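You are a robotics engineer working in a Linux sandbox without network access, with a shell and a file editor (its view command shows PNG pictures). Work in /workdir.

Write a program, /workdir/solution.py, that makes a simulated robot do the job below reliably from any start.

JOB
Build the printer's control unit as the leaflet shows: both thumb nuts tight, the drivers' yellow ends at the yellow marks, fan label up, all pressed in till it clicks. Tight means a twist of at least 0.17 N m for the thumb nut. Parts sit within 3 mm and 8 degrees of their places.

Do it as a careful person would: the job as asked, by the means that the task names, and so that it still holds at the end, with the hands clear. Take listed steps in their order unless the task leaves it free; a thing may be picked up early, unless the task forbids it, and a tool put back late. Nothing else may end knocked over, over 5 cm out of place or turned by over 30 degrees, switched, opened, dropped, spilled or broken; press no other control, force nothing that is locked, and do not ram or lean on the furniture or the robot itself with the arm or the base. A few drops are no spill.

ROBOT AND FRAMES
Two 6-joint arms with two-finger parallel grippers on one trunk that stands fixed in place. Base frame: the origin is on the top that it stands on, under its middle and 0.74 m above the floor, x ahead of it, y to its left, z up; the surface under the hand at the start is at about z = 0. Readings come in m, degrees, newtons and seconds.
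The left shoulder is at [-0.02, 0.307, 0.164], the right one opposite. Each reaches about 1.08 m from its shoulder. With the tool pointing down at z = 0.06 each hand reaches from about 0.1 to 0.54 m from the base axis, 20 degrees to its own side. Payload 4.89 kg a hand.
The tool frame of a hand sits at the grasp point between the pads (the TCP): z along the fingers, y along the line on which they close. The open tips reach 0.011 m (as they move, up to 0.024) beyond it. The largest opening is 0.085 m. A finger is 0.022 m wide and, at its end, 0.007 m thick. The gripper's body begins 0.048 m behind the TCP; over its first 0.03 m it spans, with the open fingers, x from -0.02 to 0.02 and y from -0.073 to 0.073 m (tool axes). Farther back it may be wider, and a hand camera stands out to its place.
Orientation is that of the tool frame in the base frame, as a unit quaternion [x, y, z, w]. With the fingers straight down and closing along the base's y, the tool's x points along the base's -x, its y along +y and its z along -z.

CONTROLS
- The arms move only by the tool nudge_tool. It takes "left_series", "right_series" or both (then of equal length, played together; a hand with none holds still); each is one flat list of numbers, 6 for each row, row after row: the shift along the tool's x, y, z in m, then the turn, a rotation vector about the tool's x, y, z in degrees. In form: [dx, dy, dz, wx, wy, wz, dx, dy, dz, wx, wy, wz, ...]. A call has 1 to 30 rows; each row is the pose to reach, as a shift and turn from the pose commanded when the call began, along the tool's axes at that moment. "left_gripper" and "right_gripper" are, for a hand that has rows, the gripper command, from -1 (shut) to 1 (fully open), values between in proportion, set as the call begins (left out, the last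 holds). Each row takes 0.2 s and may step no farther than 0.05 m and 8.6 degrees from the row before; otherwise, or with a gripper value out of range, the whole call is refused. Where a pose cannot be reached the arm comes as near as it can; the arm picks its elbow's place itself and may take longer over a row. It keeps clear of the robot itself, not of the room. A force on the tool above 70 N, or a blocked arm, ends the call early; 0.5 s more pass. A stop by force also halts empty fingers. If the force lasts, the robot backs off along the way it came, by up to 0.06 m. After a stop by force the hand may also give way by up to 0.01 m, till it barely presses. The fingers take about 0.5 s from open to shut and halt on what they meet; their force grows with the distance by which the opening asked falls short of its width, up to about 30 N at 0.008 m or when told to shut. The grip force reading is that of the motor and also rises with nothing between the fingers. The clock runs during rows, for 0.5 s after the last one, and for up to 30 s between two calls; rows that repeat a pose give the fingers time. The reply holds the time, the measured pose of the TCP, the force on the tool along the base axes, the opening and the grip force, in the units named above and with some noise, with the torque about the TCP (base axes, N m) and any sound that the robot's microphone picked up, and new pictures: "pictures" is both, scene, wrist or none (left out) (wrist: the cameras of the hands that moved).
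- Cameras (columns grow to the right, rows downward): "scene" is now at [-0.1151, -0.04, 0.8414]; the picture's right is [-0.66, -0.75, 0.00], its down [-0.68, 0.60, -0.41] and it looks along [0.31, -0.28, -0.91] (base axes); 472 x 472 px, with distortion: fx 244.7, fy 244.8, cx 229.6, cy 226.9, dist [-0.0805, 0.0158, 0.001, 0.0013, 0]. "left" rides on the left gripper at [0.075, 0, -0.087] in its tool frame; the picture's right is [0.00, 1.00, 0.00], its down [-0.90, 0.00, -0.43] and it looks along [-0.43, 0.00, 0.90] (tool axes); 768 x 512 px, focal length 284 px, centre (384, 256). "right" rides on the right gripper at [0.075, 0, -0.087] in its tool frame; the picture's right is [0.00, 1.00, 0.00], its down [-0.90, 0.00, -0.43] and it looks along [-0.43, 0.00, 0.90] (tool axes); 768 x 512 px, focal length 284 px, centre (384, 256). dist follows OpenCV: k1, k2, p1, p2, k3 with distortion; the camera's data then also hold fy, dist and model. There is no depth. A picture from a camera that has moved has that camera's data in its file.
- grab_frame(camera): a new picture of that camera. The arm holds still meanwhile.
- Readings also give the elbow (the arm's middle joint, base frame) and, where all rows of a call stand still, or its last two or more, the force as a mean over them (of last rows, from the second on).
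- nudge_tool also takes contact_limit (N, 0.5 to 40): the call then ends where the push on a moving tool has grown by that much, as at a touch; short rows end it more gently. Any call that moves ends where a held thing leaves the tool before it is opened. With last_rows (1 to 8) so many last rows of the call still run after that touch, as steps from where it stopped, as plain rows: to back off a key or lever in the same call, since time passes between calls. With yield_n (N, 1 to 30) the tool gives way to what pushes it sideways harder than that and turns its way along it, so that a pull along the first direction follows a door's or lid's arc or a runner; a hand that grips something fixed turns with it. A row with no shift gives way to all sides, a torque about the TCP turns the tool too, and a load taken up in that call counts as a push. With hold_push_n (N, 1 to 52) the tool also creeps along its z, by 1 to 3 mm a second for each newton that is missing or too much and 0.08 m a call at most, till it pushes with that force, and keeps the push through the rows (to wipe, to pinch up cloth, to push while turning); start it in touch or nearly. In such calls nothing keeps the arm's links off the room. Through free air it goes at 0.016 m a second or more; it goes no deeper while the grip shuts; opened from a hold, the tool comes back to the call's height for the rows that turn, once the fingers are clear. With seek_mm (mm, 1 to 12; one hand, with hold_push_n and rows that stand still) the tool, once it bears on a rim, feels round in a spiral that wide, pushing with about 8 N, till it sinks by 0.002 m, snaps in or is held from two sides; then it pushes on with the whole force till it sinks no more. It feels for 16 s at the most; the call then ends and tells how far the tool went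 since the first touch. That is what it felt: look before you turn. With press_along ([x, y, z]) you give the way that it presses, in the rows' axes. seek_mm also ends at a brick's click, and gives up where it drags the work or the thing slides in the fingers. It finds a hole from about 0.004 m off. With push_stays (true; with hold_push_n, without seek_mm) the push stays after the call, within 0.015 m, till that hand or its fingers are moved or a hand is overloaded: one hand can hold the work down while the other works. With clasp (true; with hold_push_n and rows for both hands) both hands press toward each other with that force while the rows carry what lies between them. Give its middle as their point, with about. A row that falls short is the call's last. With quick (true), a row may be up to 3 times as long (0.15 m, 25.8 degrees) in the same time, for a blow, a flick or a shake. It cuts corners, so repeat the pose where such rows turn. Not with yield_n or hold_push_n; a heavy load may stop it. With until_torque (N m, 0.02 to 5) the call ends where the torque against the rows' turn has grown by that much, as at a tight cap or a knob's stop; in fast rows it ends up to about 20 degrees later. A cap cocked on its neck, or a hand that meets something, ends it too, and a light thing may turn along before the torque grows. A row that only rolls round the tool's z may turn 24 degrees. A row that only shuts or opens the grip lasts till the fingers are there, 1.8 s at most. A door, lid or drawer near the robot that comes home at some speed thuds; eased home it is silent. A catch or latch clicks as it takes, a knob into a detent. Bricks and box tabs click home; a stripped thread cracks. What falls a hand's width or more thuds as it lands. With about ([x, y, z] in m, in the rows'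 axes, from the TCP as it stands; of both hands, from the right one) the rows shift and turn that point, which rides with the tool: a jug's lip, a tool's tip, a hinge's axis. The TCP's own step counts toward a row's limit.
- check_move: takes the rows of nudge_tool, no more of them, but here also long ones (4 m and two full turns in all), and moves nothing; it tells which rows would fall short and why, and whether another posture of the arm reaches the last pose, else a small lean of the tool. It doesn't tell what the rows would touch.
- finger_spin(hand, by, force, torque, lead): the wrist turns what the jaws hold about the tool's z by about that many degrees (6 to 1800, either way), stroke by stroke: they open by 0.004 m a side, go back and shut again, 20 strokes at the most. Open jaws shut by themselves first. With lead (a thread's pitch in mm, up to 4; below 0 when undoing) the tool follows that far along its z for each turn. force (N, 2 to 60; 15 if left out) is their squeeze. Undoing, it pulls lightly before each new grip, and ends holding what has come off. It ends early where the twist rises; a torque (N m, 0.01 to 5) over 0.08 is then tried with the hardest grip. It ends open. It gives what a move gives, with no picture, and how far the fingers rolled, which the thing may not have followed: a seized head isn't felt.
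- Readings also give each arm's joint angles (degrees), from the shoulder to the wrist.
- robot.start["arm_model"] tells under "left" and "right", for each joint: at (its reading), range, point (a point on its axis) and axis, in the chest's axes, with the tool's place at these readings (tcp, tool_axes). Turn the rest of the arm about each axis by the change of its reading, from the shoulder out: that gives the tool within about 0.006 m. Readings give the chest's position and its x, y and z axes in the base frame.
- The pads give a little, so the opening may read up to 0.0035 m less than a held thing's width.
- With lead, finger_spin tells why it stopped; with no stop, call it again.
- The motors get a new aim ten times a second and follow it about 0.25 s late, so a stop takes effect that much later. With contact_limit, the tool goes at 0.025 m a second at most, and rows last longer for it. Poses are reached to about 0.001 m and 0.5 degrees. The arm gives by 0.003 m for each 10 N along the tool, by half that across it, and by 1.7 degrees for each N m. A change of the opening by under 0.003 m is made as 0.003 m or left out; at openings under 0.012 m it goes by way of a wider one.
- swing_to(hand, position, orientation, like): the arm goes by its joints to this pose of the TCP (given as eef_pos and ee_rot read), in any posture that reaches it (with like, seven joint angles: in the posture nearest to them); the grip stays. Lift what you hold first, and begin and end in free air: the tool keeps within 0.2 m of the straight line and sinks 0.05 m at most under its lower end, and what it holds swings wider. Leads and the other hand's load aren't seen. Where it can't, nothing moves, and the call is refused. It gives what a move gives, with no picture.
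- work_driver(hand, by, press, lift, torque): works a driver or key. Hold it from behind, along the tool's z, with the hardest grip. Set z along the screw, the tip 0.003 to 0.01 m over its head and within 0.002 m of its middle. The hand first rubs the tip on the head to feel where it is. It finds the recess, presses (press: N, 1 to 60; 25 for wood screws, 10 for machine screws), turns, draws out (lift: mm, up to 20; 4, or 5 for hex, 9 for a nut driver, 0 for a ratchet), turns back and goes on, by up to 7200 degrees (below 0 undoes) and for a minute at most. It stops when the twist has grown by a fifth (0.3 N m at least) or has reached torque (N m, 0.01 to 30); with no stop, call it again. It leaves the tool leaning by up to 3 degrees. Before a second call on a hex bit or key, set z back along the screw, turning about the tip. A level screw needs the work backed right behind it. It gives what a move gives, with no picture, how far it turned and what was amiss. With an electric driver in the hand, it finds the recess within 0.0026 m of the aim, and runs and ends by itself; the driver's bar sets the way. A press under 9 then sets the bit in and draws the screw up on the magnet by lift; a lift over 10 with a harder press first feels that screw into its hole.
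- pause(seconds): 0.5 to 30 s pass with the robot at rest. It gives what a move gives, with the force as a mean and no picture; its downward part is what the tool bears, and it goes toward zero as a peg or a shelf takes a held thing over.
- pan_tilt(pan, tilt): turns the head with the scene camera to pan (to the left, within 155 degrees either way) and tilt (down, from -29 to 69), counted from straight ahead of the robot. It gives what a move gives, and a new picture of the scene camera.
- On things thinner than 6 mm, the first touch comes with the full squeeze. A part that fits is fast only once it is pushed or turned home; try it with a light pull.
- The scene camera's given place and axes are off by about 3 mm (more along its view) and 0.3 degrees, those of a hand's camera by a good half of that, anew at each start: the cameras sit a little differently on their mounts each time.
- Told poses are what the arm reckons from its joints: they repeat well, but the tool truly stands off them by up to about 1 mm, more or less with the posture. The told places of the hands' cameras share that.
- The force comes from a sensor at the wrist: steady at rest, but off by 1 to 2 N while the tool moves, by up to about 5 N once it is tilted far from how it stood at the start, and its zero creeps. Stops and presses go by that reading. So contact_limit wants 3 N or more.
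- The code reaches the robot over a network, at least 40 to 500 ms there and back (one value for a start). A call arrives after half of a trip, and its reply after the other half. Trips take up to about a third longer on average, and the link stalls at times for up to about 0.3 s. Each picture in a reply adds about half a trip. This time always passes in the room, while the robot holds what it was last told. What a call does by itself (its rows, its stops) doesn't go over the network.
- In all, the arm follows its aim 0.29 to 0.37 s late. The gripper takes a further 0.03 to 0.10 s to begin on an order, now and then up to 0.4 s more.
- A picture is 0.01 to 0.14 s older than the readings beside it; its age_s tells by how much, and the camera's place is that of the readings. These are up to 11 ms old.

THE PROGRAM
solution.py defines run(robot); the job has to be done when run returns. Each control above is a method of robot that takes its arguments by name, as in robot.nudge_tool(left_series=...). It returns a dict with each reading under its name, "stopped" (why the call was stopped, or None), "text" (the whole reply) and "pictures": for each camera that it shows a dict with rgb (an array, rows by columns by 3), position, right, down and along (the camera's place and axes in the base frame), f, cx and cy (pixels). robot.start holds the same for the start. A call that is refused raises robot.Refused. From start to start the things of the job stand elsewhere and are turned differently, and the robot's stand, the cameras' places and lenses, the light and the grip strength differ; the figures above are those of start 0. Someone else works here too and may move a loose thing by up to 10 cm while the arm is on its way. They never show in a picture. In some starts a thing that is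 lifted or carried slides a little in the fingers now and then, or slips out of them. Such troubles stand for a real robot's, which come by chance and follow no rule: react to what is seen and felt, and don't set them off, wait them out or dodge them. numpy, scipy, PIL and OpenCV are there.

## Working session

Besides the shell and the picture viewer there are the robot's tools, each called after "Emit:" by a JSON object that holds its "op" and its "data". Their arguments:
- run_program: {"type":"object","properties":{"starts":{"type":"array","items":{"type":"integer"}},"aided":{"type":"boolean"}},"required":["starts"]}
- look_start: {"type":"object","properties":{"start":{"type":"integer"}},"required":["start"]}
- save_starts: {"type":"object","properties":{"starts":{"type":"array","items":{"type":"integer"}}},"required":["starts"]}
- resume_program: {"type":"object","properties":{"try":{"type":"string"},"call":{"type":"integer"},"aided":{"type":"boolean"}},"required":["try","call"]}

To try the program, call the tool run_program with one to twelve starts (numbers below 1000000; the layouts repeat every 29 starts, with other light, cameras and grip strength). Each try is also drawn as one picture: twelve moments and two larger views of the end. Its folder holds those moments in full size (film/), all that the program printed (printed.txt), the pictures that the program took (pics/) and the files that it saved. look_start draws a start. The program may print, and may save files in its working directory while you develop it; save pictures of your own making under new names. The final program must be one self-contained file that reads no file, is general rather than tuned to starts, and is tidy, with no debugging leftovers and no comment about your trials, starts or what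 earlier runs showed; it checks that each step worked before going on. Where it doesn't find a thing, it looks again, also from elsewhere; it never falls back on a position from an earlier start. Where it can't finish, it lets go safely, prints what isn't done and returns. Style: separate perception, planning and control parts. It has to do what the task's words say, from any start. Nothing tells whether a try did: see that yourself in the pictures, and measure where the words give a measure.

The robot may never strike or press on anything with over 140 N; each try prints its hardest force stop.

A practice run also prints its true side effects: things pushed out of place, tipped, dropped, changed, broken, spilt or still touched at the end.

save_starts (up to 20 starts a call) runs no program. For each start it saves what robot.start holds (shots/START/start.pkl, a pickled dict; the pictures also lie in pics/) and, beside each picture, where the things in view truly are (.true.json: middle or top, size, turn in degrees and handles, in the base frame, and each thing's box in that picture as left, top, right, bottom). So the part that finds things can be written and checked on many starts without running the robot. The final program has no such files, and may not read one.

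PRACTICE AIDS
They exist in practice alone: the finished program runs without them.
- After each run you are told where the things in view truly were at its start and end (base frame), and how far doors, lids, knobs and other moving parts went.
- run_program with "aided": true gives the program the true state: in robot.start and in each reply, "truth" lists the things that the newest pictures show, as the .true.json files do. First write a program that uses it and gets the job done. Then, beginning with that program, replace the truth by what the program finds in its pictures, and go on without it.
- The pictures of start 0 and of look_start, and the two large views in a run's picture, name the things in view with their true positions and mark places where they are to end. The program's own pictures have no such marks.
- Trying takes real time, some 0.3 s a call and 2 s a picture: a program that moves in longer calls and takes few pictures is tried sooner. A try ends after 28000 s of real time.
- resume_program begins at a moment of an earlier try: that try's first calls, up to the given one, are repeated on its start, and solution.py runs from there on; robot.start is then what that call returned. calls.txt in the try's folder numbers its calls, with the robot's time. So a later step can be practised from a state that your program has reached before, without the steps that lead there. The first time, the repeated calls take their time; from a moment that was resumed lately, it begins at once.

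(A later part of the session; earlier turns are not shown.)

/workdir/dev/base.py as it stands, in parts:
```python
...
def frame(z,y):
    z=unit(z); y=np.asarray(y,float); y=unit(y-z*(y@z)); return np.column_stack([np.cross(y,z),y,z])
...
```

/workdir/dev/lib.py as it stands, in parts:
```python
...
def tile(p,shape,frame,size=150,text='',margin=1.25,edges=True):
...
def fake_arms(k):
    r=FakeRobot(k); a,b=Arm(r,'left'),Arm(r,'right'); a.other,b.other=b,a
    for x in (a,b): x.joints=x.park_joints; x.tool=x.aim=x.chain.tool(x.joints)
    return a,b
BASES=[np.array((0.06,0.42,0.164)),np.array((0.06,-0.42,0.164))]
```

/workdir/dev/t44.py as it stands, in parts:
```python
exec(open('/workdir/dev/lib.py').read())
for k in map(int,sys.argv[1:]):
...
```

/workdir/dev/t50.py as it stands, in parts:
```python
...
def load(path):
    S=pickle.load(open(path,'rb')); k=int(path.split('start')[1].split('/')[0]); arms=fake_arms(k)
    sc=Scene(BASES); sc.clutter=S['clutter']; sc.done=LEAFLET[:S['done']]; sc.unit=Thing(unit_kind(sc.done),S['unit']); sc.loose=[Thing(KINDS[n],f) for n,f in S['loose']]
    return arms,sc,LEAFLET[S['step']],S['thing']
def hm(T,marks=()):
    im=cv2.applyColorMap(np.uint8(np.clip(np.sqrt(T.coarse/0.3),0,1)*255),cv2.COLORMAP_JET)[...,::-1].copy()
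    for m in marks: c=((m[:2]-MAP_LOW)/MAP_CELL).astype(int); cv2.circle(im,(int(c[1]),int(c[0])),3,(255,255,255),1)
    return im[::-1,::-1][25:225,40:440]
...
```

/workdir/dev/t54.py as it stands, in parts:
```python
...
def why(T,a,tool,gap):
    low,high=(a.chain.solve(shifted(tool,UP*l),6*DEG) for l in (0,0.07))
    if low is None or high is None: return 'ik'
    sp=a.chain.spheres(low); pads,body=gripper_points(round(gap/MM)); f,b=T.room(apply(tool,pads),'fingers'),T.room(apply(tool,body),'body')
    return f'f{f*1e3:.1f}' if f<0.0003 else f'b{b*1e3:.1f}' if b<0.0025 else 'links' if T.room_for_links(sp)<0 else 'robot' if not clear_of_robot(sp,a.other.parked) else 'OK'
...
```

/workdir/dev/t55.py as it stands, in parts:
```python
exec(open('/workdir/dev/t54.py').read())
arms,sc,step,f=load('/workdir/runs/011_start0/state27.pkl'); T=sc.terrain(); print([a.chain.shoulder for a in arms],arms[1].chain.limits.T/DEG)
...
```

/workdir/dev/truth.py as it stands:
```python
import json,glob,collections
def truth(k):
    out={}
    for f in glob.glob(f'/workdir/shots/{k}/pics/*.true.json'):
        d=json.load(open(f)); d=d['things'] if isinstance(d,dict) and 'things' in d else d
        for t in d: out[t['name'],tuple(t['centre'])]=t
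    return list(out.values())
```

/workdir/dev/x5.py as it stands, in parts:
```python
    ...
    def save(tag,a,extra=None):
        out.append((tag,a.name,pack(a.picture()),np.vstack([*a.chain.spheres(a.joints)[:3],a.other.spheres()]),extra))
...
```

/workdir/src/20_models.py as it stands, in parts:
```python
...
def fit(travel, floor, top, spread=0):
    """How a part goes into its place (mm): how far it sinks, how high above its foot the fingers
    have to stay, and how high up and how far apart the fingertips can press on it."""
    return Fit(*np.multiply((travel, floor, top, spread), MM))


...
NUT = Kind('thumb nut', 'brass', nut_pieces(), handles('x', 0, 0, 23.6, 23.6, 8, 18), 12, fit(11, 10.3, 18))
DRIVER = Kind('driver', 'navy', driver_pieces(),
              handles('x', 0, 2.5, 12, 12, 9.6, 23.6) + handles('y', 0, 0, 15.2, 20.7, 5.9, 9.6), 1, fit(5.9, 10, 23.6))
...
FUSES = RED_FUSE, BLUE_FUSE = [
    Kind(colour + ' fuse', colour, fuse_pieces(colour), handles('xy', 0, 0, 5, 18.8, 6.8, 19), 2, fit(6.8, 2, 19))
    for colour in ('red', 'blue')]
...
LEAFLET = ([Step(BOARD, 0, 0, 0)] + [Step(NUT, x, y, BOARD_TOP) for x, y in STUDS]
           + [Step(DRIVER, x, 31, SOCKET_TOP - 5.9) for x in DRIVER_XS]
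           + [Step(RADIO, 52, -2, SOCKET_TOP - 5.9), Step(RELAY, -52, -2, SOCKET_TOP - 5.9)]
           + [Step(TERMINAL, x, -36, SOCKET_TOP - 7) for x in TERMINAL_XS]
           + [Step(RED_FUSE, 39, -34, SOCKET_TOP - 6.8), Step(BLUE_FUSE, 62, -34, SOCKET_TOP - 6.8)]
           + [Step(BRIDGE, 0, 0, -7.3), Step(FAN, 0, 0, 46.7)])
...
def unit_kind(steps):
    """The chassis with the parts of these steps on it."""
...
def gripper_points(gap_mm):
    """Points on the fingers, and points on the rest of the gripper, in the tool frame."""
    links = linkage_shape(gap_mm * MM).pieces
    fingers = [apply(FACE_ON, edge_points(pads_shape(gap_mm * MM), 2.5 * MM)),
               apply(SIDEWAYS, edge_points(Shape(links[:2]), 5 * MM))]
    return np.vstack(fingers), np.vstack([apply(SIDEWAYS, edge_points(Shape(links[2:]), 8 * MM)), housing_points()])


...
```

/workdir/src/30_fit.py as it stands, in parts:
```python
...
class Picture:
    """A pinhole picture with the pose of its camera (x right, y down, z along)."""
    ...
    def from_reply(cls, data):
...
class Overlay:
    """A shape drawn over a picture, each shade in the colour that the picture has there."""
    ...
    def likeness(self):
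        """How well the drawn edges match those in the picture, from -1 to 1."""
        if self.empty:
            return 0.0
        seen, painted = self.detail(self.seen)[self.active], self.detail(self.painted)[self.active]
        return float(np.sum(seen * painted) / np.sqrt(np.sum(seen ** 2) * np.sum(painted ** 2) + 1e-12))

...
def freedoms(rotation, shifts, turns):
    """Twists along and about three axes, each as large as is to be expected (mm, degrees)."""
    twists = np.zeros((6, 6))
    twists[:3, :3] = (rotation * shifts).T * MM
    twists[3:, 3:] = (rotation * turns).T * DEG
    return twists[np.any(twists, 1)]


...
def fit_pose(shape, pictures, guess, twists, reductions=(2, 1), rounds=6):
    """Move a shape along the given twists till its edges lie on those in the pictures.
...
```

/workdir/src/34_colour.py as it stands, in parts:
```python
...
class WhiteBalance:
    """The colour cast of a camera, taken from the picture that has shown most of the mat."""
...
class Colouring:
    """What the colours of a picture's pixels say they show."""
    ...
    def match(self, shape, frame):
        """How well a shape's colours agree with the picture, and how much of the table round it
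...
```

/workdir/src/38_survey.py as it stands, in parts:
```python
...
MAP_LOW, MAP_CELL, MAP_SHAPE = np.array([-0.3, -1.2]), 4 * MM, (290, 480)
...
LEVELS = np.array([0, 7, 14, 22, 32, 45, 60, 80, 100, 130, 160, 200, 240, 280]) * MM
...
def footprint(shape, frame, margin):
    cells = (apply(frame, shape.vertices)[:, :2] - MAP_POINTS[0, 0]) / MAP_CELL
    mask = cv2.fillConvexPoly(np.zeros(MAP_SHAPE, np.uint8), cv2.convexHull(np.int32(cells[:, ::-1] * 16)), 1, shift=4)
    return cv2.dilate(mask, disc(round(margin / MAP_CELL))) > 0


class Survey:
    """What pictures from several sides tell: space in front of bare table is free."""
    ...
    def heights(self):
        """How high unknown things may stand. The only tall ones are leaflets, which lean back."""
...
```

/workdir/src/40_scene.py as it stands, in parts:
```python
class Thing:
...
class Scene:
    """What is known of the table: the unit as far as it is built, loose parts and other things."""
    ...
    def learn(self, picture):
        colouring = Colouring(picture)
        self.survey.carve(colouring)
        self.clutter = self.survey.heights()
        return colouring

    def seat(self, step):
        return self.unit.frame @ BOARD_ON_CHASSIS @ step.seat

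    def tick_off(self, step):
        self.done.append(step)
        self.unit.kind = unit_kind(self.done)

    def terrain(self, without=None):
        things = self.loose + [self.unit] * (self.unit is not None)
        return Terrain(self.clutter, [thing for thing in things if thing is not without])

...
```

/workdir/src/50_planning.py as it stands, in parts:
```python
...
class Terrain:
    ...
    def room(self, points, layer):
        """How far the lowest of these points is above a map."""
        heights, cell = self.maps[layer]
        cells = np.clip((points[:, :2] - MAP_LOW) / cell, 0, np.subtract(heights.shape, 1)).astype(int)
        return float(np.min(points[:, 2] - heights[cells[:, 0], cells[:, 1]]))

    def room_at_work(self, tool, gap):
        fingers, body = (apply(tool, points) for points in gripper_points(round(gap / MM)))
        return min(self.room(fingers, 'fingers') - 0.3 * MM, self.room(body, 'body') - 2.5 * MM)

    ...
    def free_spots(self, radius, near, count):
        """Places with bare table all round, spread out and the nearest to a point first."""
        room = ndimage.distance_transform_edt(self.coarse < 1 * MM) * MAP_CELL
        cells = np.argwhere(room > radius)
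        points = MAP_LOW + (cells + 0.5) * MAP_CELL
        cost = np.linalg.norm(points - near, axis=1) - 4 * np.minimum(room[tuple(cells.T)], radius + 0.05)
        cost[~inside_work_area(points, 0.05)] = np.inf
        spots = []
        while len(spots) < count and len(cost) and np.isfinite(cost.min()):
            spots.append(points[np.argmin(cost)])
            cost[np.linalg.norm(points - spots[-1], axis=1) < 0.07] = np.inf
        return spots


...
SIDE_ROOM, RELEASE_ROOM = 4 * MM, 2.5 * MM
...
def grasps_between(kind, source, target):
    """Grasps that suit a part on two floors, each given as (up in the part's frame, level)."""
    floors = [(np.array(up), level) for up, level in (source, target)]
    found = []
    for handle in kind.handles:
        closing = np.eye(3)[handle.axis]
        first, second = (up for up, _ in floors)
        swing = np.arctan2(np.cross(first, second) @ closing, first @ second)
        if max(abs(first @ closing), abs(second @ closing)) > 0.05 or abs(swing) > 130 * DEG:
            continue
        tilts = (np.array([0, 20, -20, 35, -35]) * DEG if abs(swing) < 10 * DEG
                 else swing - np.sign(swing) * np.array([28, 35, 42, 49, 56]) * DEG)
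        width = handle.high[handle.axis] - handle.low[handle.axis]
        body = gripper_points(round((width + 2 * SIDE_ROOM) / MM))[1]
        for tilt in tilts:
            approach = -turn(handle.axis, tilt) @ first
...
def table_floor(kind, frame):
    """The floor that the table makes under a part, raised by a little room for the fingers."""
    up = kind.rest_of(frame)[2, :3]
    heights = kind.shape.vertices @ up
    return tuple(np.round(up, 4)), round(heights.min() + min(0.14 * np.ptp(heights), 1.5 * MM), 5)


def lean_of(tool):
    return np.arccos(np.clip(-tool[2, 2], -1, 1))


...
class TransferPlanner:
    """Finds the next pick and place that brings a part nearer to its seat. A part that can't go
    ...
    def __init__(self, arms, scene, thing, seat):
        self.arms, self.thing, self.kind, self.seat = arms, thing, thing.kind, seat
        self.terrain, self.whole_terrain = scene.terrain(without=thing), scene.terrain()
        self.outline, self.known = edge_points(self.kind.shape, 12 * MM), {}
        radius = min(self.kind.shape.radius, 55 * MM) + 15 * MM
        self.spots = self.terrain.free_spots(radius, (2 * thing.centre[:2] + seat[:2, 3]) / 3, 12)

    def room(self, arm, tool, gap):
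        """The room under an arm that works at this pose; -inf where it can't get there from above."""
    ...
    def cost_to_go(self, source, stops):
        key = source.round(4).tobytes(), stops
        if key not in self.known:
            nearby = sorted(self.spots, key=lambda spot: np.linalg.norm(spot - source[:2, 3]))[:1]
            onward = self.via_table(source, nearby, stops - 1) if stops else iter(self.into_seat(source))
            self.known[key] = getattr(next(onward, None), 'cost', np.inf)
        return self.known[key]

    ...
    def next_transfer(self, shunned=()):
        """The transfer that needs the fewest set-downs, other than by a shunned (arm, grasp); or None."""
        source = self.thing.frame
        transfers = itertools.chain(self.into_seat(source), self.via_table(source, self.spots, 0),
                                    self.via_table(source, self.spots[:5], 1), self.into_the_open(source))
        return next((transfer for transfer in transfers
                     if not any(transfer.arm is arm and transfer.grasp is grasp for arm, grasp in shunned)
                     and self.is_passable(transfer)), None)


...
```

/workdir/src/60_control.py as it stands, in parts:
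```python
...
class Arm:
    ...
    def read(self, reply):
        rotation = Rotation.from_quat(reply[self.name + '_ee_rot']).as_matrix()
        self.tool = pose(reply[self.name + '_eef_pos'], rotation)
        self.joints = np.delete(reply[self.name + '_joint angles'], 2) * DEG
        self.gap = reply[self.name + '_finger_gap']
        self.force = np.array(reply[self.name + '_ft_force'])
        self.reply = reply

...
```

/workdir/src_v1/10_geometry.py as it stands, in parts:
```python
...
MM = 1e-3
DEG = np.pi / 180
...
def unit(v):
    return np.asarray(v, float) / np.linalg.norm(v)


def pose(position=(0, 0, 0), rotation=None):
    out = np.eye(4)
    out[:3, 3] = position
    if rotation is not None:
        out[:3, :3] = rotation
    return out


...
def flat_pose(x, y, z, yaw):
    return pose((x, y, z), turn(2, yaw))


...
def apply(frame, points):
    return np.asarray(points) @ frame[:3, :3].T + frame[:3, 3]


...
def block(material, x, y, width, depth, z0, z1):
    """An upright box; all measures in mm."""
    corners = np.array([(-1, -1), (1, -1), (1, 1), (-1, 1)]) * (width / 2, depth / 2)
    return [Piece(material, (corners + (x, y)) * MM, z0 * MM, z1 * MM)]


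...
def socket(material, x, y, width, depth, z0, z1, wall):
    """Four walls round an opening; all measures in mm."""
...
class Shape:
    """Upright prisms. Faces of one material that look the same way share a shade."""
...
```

```bash
cd /workdir && cat > dev/t56.py <<'EOF'
exec(open('/workdir/dev/t54.py').read())
arms,sc,step,f=load('/workdir/runs/011_start1/state179.pkl'); th=Thing(step.kind,f); sc.loose.append(th); P=TransferPlanner(arms,sc,th,sc.seat(step)); T=P.terrain
print(len(sc.done),LEAFLET.index(step),sc.seat(step)[:3,3],np.round(P.spots,2).tolist())
for g in grasps_between(DRIVER,table_floor(DRIVER,np.eye(4)),((0,0,1),DRIVER.fit.floor)):
    tool=sc.seat(step)@g.frame; print(round(lean_of(tool)/DEG),round(tool[2,0],2),(g.frame[:3,3]*1e3).round(1),[why(T,a,tool,g.width+0.005) for a in arms])
for s in P.spots[:6]:
    print(s,[ (round(P.cost_to_go(flat_pose(*s,0,h),0),1)) for h in P.HEADINGS],[ (round(P.cost_to_go(flat_pose(*s,0,h)@DRIVER.rests[5],1),1)) for h in P.HEADINGS])
vw.save('a',cv2.resize(hm(T,[np.append(s,0) for s in P.spots]),None,fx=3,fy=3,interpolation=cv2.INTER_NEAREST))
EOF
OMP_NUM_THREADS=1 python dev/t56.py | sed 's/np.float64//g'
```

```text
5 7 [ 0.238 -0.073  0.018] [[0.23, -0.31], [0.23, -0.39], [0.29, -0.41], [0.05, -0.22], [0.23, -0.46], [0.05, -0.15], [0.36, -0.43], [0.29, -0.48], [0.3, -0.29], [0.17, -0.28], [0.21, -0.53], [0.36, -0.5]]
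0 0.0 [ 0.   2.2 35.8] ['f-4.3', 'f-4.3']
0 -0.0 [ 0.   2.2 35.8] ['f-4.3', 'f-4.3']
20 0.34 [ 0.  -0.4 36.8] ['f-2.9', 'f-2.9']
20 -0.34 [ 0.  -0.4 36.8] ['f-2.9', 'f-2.9']
20 -0.34 [ 0.   5.4 36.8] ['f-4.4', 'f-4.4']
20 0.34 [ 0.   5.4 36.8] ['f-4.4', 'f-4.4']
35 0.57 [ 0.  -4.9 36.4] ['f-2.4', 'f-2.4']
35 -0.57 [ 0.  -4.9 36.4] ['f-2.4', 'f-2.4']
35 -0.57 [ 0.   9.9 36.4] ['f-4.2', 'f-4.2']
35 0.57 [ 0.   9.9 36.4] ['f-4.2', 'f-4.2']
[ 0.23  -0.314] [inf, inf, inf, inf, inf, inf, inf, inf, inf, inf, inf, inf] [inf, inf, inf, inf, inf, inf, inf, inf, inf, inf, inf, inf]
[ 0.226 -0.386] [inf, inf, inf, inf, inf, inf, inf, inf, inf, inf, inf, inf] [inf, inf, inf, inf, inf, inf, inf, inf, inf, inf, inf, inf]
[ 0.294 -0.41 ] [inf, inf, inf, inf, inf, inf, inf, inf, inf, inf, inf, inf] [inf, inf, inf, inf, inf, inf, inf, inf, inf, inf, inf, inf]
[ 0.05  -0.222] [inf, inf, inf, inf, inf, inf, inf, inf, inf, inf, inf, inf] [inf, inf, inf, inf, inf, inf, inf, inf, inf, inf, inf, inf]
[ 0.226 -0.458] [inf, inf, inf, inf, inf, inf, inf, inf, inf, inf, inf, inf] [inf, inf, inf, inf, inf, inf, inf, inf, inf, inf, inf, inf]
[ 0.054 -0.15 ] [inf, inf, inf, inf, inf, inf, inf, inf, inf, inf, inf, inf] [inf, inf, inf, inf, inf, inf, inf, inf, inf, inf, inf, inf]
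```

View /workdir/v/a.png

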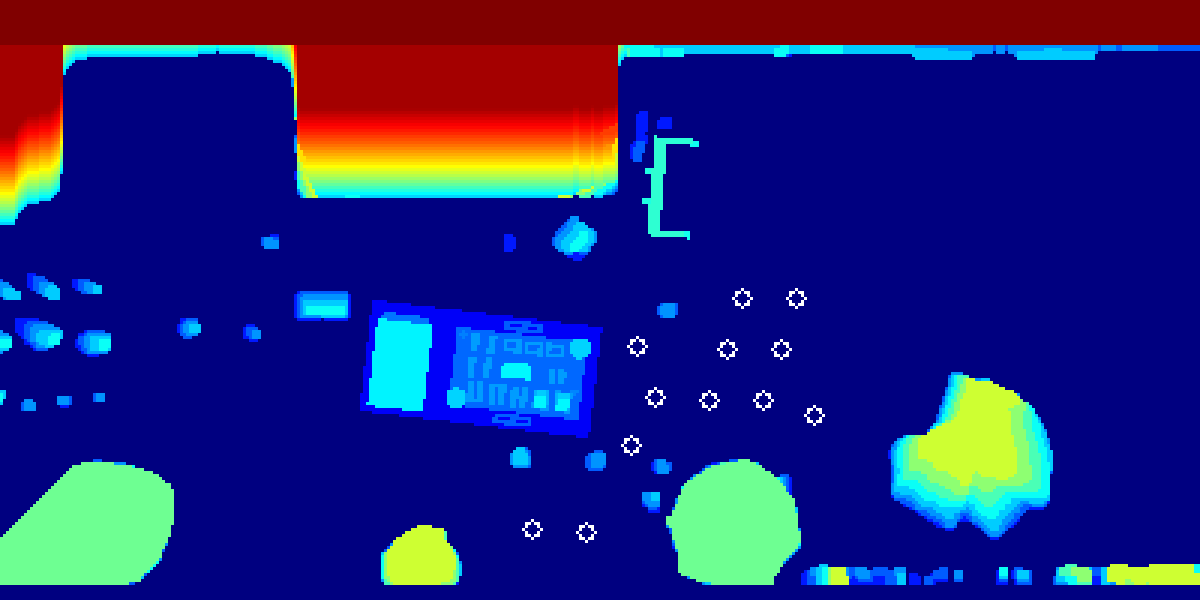

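```bash
cd /workdir && python - <<'EOF'
def sub(path,old,new,count=1):
    s=open(path).read(); assert s.count(old)>=1,(path,old); open(path,'w').write(s.replace(old,new,count))
p='src/50_planning.py'
sub(p,'''        found = []
        if source[2, 2] > 0.99 or self.kind in FUSES:
            for (arm, grasp), twin in itertools.product(self.picks(source, ((0, 0, 1), self.kind.fit.floor)),
                                                        self.kind.twins):
''','''        found, fit = [], self.kind.fit
        if source[2, 2] > 0.99 or self.kind in FUSES:
            picks = [pick for level in (fit.floor, fit.top - 6.8 * MM) for pick in self.picks(source, ((0, 0, 1), level))]
            for (arm, grasp), twin in itertools.product(picks, self.kind.twins):
''')
sub(p,"axis=1) < 0.07] = np.inf","axis=1) < 0.085] = np.inf")
sub(p,"seat[:2, 3]) / 3, 12)","seat[:2, 3]) / 3, 14)")
sub(p,"self.spots[:5], 1)","self.spots[:8], 1)")
EOF
cat > dev/t57.py <<'EOF'
exec(open('/workdir/dev/t54.py').read())
def scene_of(k):
    S=pickle.load(open(f'/workdir/dev/cache/{k}.pkl','rb')); sc=Scene(BASES); sv=Survey.__new__(Survey)
    sv.free=np.unpackbits(S['free'])[:len(LEVELS)*MAP_SHAPE[0]*MAP_SHAPE[1]].reshape(len(LEVELS),*MAP_SHAPE)>0; sv.seen=S['seen']; sv.wall=S['wall']
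    things=[]
    for n,f in S['things']:
        kind=KINDS[n]; f=f.copy()
        if kind is NUT: f=flat_pose(*apply(f,NUT.shape.centre)[:2],0,0.1)
        things.append(Thing(kind,f)); sv.free|=footprint(kind.shape,f,14*MM)
    sc.survey=sv; sc.clutter=sv.heights(); sc.unit=Thing(CHASSIS,S['unit']); sc.loose=things
    return sc
if sys.argv[1]!='x':
 for k in map(int,sys.argv[1:]):
  sc=scene_of(k); arms=fake_arms(k); out=[]; t0=time.time()
  for i,step in enumerate(LEAFLET):
    ths=[t for t in sc.loose if t.kind is step.kind]
    if not ths: out.append('-'); sc.tick_off(step); continue
    th=ths[0]; s=''; t=time.time(); f0=th.frame.copy()
    for j in range(5):
        tr=TransferPlanner(arms,sc,th,sc.seat(step)).next_transfer()
        if tr is None: s+=f'NONE({step.kind.name} {f0[:2,3].round(3)} {f0[2,:3].round(1)})'; break
        s+=('R' if tr.grasp.rough else '')+tr.arm.name[0]
        if tr.final:
            tool=tr.target@tr.grasp.frame; l=round(lean_of(tool)/DEG); sh=max(-sc.terrain(th).room_at_work(tool,tr.grasp.width+2*RELEASE_ROOM),0)
            s+=(str(l) if l>3 else '')+(f's{sh*1e3:.0f}' if sh>0 else ''); break
        th.frame=tr.target
    else: s+='LOOP'
    out.append(s+(f'[{time.time()-t:.0f}s]' if time.time()-t>15 else '')); sc.loose.remove(th); sc.tick_off(step)
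  print(k,' '.join(out),f'{time.time()-t0:.0f}s',flush=True)
EOF
cat dev/t44.out;  OMP_NUM_THREADS=1 timeout 570 python dev/t57.py 4 5 6 7 8 9
```

```text
4 9 True 2 85s fan 1/1 U2.4 
4 l NONE(thumb nut [ 0.343 -0.403] [0. 0. 1.])[66s] l NONE(driver [ 0.289 -0.536] [ 1.   0.  -0.1])[26s] NONE(driver [ 0.219 -0.5  ] [ 1.   0.  -0.1]) Rrrl35 rl20 Rrll rl ll35 rrr20 rl rl NONE(red fuse [ 0.474 -0.256] [1. 0. 0.])[41s] Rlll49 rr20 r35 177s
5 l35 l l lrr lr rl Rlrl lrl ll ll ll lll ll NONE(red fuse [ 0.154 -0.086] [1. 0. 0.])[36s] l42 rl l 58s
6 l l r rr rr rr rr20 rr lr lll rr rrr20 rr35 NONE(red fuse [ 0.279 -0.257] [1. 0. 0.])[35s] lr49 rrr r 61s
7 l35 l l lrl lrr l lll - ll lll lrl ll rl NONE(red fuse [0.233 0.292] [1. 0. 0.])[19s] ll49 ll l 43s
8 l l l rl llr lll lll rl ll ll lrl rl ll NONE(red fuse [ 0.482 -0.008] [1. 0. 0.])[42s] ll49 rr l 68s
9 r r r rr rr20 rr rrr r35 lrr lrl rrr20 rr rr35 NONE(red fuse [ 0.2   -0.341] [1. 0. 0.])[21s] lr49 - r 42s
```

```bash
cd /workdir && cat > dev/t58.py <<'EOF'
exec(open('/workdir/dev/lib.py').read())
for i,step in enumerate(LEAFLET):
    kind=step.kind; sc=Scene(BASES); sc.clutter=np.zeros(MAP_SHAPE,np.float32); sc.done=LEAFLET[:i]; sc.unit=Thing(unit_kind(sc.done),flat_pose(0.3,-0.3,0,0.3)); T=sc.terrain()
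    src=np.eye(4) if kind not in FUSES else kind.rests[3]; print(i,kind.name)
    for level in (kind.fit.floor,kind.fit.top-6.8*MM):
        out=[]
        for g in grasps_between(kind,table_floor(kind,src),((0,0,1),level)):
            for tw in kind.twins[:2] if kind is not NUT else kind.twins[:1]:
                tool=sc.seat(step)@tw@g.frame; loc=tw@g.frame
                if tool[2,0]<-0.01 and kind not in FUSES or (kind not in FUSES and lean_of(tool)>1*DEG) or (kind is NUT and len(out)>3): continue
                pads,body=gripper_points(round((g.width+0.005)/MM)); f,b=T.room(apply(tool,pads),'fingers'),T.room(apply(tool,body),'body')
                out.append(f"{'xy'[int(abs(loc[1,1])>0.7)]}{'+' if loc[0,2]<0 else '-'}{lean_of(tool)/DEG:.0f}{'H' if tool[2,0]>0 else 'L'} a{g.area*1e6:.0f} f{f*1e3-0.3:.1f} b{b*1e3-2.5:.0f}")
        print('    ',' | '.join(out if kind in FUSES else dict.fromkeys(o.replace('H','').replace('L','').replace('+','').replace('y-','y').replace('x-','x') for o in out)))
EOF
OMP_NUM_THREADS=1 python dev/t58.py; cat dev/t44.out
```

```text
0 board
     y0 a323 f22.2 b56 | x0 a230 f23.3 b57
     y0 a141 f30.6 b64 | x0 a105 f31.0 b65
1 thumb nut
     x0 a159 f2.4 b36 | y0 a159 f10.6 b36 | y0 a159 f10.6 b41
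     x0 a139 f3.5 b37 | y0 a139 f7.0 b37 | y0 a139 f11.7 b40
2 thumb nut
     x0 a159 f2.4 b27 | y0 a159 f2.4 b36 | y0 a159 f10.6 b36
     x0 a139 f3.5 b28 | y0 a139 f3.5 b37 | y0 a139 f11.7 b37
3 driver
     x0 a154 f5.2 b39
     x0 a84 f10.8 b45
4 driver
     x0 a154 f5.2 b21
     x0 a84 f10.8 b27
5 driver
     x0 a154 f5.2 b21
     x0 a84 f10.8 b27
6 driver
     x0 a154 f5.2 b21
     x0 a84 f10.8 b27
7 driver
     x0 a154 f-4.6 b21
     x0 a84 f1.0 b27
8 radio
     x0 a128 f5.8 b29 | y0 a130 f5.7 b29
     x0 a103 f7.4 b31 | y0 a104 f7.3 b30
9 relay
     x0 a229 f12.1 b27 | y0 a286 f3.5 b22
     x0 a104 f19.9 b35 | y0 a128 f12.0 b30
10 terminal block
     x0 a130 f0.7 b27 | y0 a193 f3.3 b21
     x0 a72 f5.6 b32 | y0 a107 f8.2 b26
11 terminal block
     x0 a130 f-10.3 b23 | y0 a193 f7.8 b20 | y0 a193 f7.8 b22
     x0 a72 f-5.4 b28 | y0 a107 f12.7 b25 | y0 a107 f12.7 b27
12 terminal block
     x0 a130 f-10.3 b23 | y0 a193 f5.6 b22
     x0 a72 f-5.4 b28 | y0 a107 f10.5 b27
13 red fuse
     y+28L a34 f-10.0 b6 | y-28L a34 f-14.0 b5 | y+35L a27 f-10.3 b6 | y-35L a27 f-14.3 b2 | y+42H a25 f-11.2 b5 | y-42H a25 f-11.9 b-1 | y+42L a25 f-11.2 b5 | y-42L a25 f-11.9 b-1 | y+49H a22 f-11.5 b13 | y-49H a22 f-12.6 b-5 | y+49L a22 f-11.5 b-10 | y-49L a22 f-12.6 b-5 | y+56H a24 f-12.4 b-2 | y-56H a24 f-14.0 b-10
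     
14 blue fuse
     y+28L a34 f-0.3 b34 | y-28L a34 f-10.0 b6 | y+35L a27 f-0.2 b18 | y-35L a27 f-10.3 b4 | y+42H a25 f0.4 b11 | y-42H a25 f-11.2 b-1 | y+42L a25 f0.4 b11 | y-42L a25 f-11.2 b-1 | y+49H a22 f1.9 b2 | y-49H a22 f-11.5 b-5 | y+49L a22 f1.9 b2 | y-49L a22 f-11.5 b-5 | y+56H a24 f2.5 b-4 | y-56H a24 f-12.4 b-10
     
15 fan bridge
     x0 a264 f19.2 b33 | x0 a264 f23.5 b33
     x0 a130 f26.2 b40 | x0 a130 f30.5 b40
16 fan
     x0 a271 f4.0 b39 | y0 a271 f4.0 b38
     x0 a146 f9.1 b44 | y0 a146 f9.1 b43
4 9 True 2 85s fan 1/1 U2.4 
5 9 True 2 71s 
6 9 True 2 95s red fuse 1/1 U2.2  ; fan 1/1 U2.5 
7 9 True 2 69s driver 4/5 F1.6([ 0.16 -0.29]) F1.4([ 0.13 -0.06])  ; blue fuse 1/1 U2.2 
8 9 True 2 76s fan 1/1 U2.4 
9 9 True 1 97s fan bridge 0/1 F1.6([ 0.53 -0.72]) F1.4([ 0.2  -1.01])  ; fan 1/1 U2.3 
10 8 True 1 85s relay 1/1 F1.6([0.43 0.05]) T1.6  ; fan 1/1 U2.1 
```

```bash
cd /workdir && cat > dev/t59.py <<'EOF'
exec(open('/workdir/dev/lib.py').read())
ims=[]
for k in range(29):
    S=pickle.load(open(f'/workdir/dev/cache_old/{k}.pkl','rb')); st=[t for t in S['truth'] if t['name']=='fuse stand']
    if not st: continue
    t=st[0]; c=np.array(t['centre']); print(k,{a:b for a,b in t.items() if a!='box'})
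    best=[]
    for r in glob.glob(f'/workdir/runs/*_start{k}'):
        for j in glob.glob(r+'/pics/*_[lr]*.json'):
            d=json.load(open(j)); 
            if 'position' not in d: continue
            v=c-d['position']; dist=np.linalg.norm(v)
            if v@np.array(d['along'])/dist>0.75 and dist<0.2 and v@np.array(d['down'])/dist<0.15: best.append((dist,j,d))
    for dist,j,d in sorted(best,key=lambda b:b[0])[:3]:
        im=cv2.imread(j[:-5]+'.png')[...,::-1]; d['rgb']=im; p=Picture.from_reply(d)
        ims.append(tile(p,Shape(block('a',0,0,50,50,0,12)),pose(c*(1,1,0)),300,f'{k} {dist:.2f}',1.1,False))
ims=ims[:15]
while len(ims)%5: ims.append(ims[0]*0)
vw.save('a',np.vstack([np.hstack(ims[i:i+5]) for i in range(0,len(ims),5)]))
EOF
OMP_NUM_THREADS=1 python dev/t59.py | cut -c1-250
```

```text
1 {'name': 'fuse stand', 'centre': [0.353, 0.131, 0.006], 'size': [0.072, 0.04, 0.012], 'yaw': -90.0, 'tilt': 0, 'foot_top_z': [0.0, 0.012]}
3 {'name': 'fuse stand', 'centre': [0.403, 0.081, 0.006], 'size': [0.072, 0.04, 0.012], 'yaw': -90.0, 'tilt': 0, 'foot_top_z': [0.0, 0.012]}
5 {'name': 'fuse stand', 'centre': [0.353, 0.131, 0.006], 'size': [0.072, 0.04, 0.012], 'yaw': -90.0, 'tilt': 0, 'foot_top_z': [0.0, 0.012]}
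16 {'name': 'fuse stand', 'centre': [0.353, 0.131, 0.006], 'size': [0.072, 0.04, 0.012], 'yaw': -90.0, 'tilt': 0, 'foot_top_z': [0.0, 0.012]}
19 {'name': 'fuse stand', 'centre': [0.353, -0.369, 0.006], 'size': [0.072, 0.04, 0.012], 'yaw': -90.0, 'tilt': 0, 'foot_top_z': [0.0, 0.012]}
22 {'name': 'fuse stand', 'centre': [0.353, -0.169, 0.006], 'size': [0.072, 0.04, 0.012], 'yaw': -90.0, 'tilt': 0, 'foot_top_z': [0.0, 0.012]}
23 {'name': 'fuse stand', 'centre': [0.403, -0.319, 0.006], 'size': [0.072, 0.04, 0.012], 'yaw': -90.0, 'tilt': 0, 'foot_top_z': [0.0, 0.012]}
25 {'name': 'fuse stand', 'centre': [0.403, -0.319, 0.006], 'size': [0.072, 0.04, 0.012], 'yaw': -90.0, 'tilt': 0, 'foot_top_z': [0.0, 0.012]}
26 {'name': 'fuse stand', 'centre': [0.403, -0.219, 0.006], 'size': [0.072, 0.04, 0.012], 'yaw': -90.0, 'tilt': 0, 'foot_top_z': [0.0, 0.012]}
27 {'name': 'fuse stand', 'centre': [0.353, -0.169, 0.006], 'size': [0.072, 0.04, 0.012], 'yaw': -90.0, 'tilt': 0, 'foot_top_z': [0.0, 0.012]}
28 {'name': 'fuse stand', 'centre': [0.353, 0.131, 0.006], 'size': [0.072, 0.04, 0.012], 'yaw': -90.0, 'tilt': 0, 'foot_top_z': [0.0, 0.012]}
```

View /workdir/v/a.png

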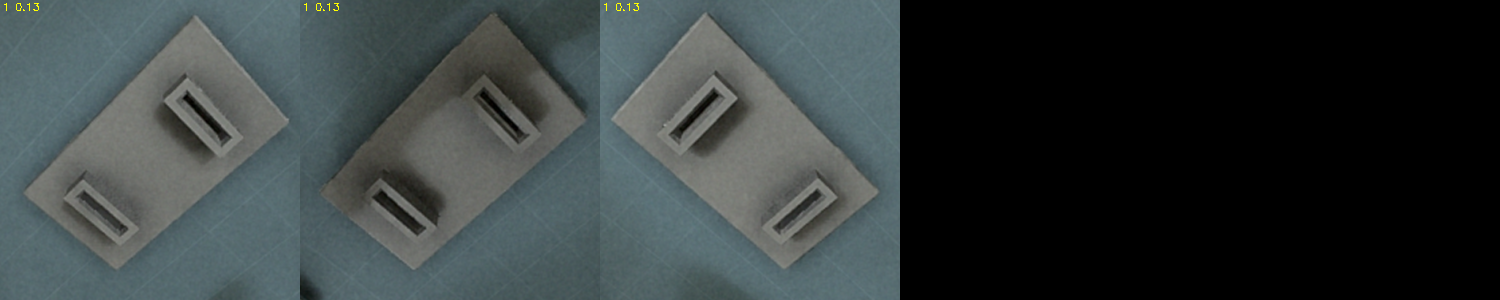

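```bash
cd /workdir && cat > dev/t60.py <<'EOF'
exec(open('/workdir/dev/lib.py').read())
c=np.array([0.353,0.131,0.006]); best=[]
for j in glob.glob('/workdir/runs/011_start1/pics/*_[lr]*.json'):
    d=json.load(open(j))
    if 'position' not in d: continue
    v=c-d['position']; dist=np.linalg.norm(v)
    if v@np.array(d['along'])/dist>0.7 and dist<0.26 and v@np.array(d['down'])/dist<0.1: best.append((dist,j,d))
P=[]
for dist,j,d in sorted(best,key=lambda b:b[0])[:6]:
    d['rgb']=cv2.imread(j[:-5]+'.png')[...,::-1]; P.append(Picture.from_reply(d)); print(round(dist,2),j[-16:],unit(c-d['position']))
def model(p):
    pieces=block('steel',0,0,72,40,0,p[0])
    for s in (-1,1): pieces+=socket('steel holder',s*p[1],0,p[2],p[3],p[0],12,p[4])+block('black',s*p[1],0,p[5],p[6],p[0],9)
    return Shape(pieces)
p=np.array([4,20,9,23,2,2.5,16.]); tw=freedoms(np.eye(3),(8,8,1),(0,0,12))
F=[fit_pose(model(p),[q],flat_pose(c[0],c[1],0,-np.pi/2),tw,(2,1))[0] for q in P]
def score(p): sh=model(p); return np.mean([Overlay(q,sh,f).likeness() for q,f in zip(P,F)])
for stp in (1,0.6,0.3,0.15):
    s0=score(p)
    for i in list(range(len(p)))*2:
        for d in (stp,-stp):
            q=p.copy(); q[i]+=d; s=score(q)
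            if s>s0: p,s0=q,s
    F=[fit_pose(model(p),[q],f,tw,(1,))[0] for q,f in zip(P,F)]; print(p,s0)
print([f[:3,3] for f in F])
vw.save('a',np.hstack([tile(q,model(p),f,300,'',1.0) for q,f in zip(P[:5],F)]))
q=P[0]; q.balance=WhiteBalance(); q.balance.learn(q); C=Colouring(q); print(C.match(model(p),F[0]))
EOF
OMP_NUM_THREADS=1 python dev/t60.py | cut -c1-350
```

```text
0.18 s/218_right.json [-0.308 -0.456 -0.835]
0.18 cs/426_left.json [ 0.052 -0.578 -0.814]
0.18 cs/226_left.json [-0.432 -0.158 -0.888]
0.19 cs/433_left.json [ 0.296 -0.453 -0.841]
0.2 cs/220_left.json [-0.178 -0.602 -0.779]
0.21 s/295_right.json [-0.323 -0.606 -0.727]
[ 4.  20.   8.  22.   2.   1.5 17. ] 0.8497414489587148
[ 4.  20.   8.  22.   2.   2.1 17. ] 0.8581568598747253
[ 4.  20.   8.3 22.3  2.3  2.4 17. ] 0.8621466557184855
[ 4.3  20.15  8.45 22.6   2.3   2.4  17.  ] 0.8716899355252584
[array([ 0.353,  0.131, -0.004]), array([ 0.352,  0.129, -0.004]), array([ 0.352,  0.132, -0.003]), array([ 0.352,  0.129, -0.004]), array([ 0.353,  0.129, -0.003]), array([ 0.353,  0.131, -0.004])]
(np.float64(0.8369764349145098), np.float64(0.999867514573397))
```

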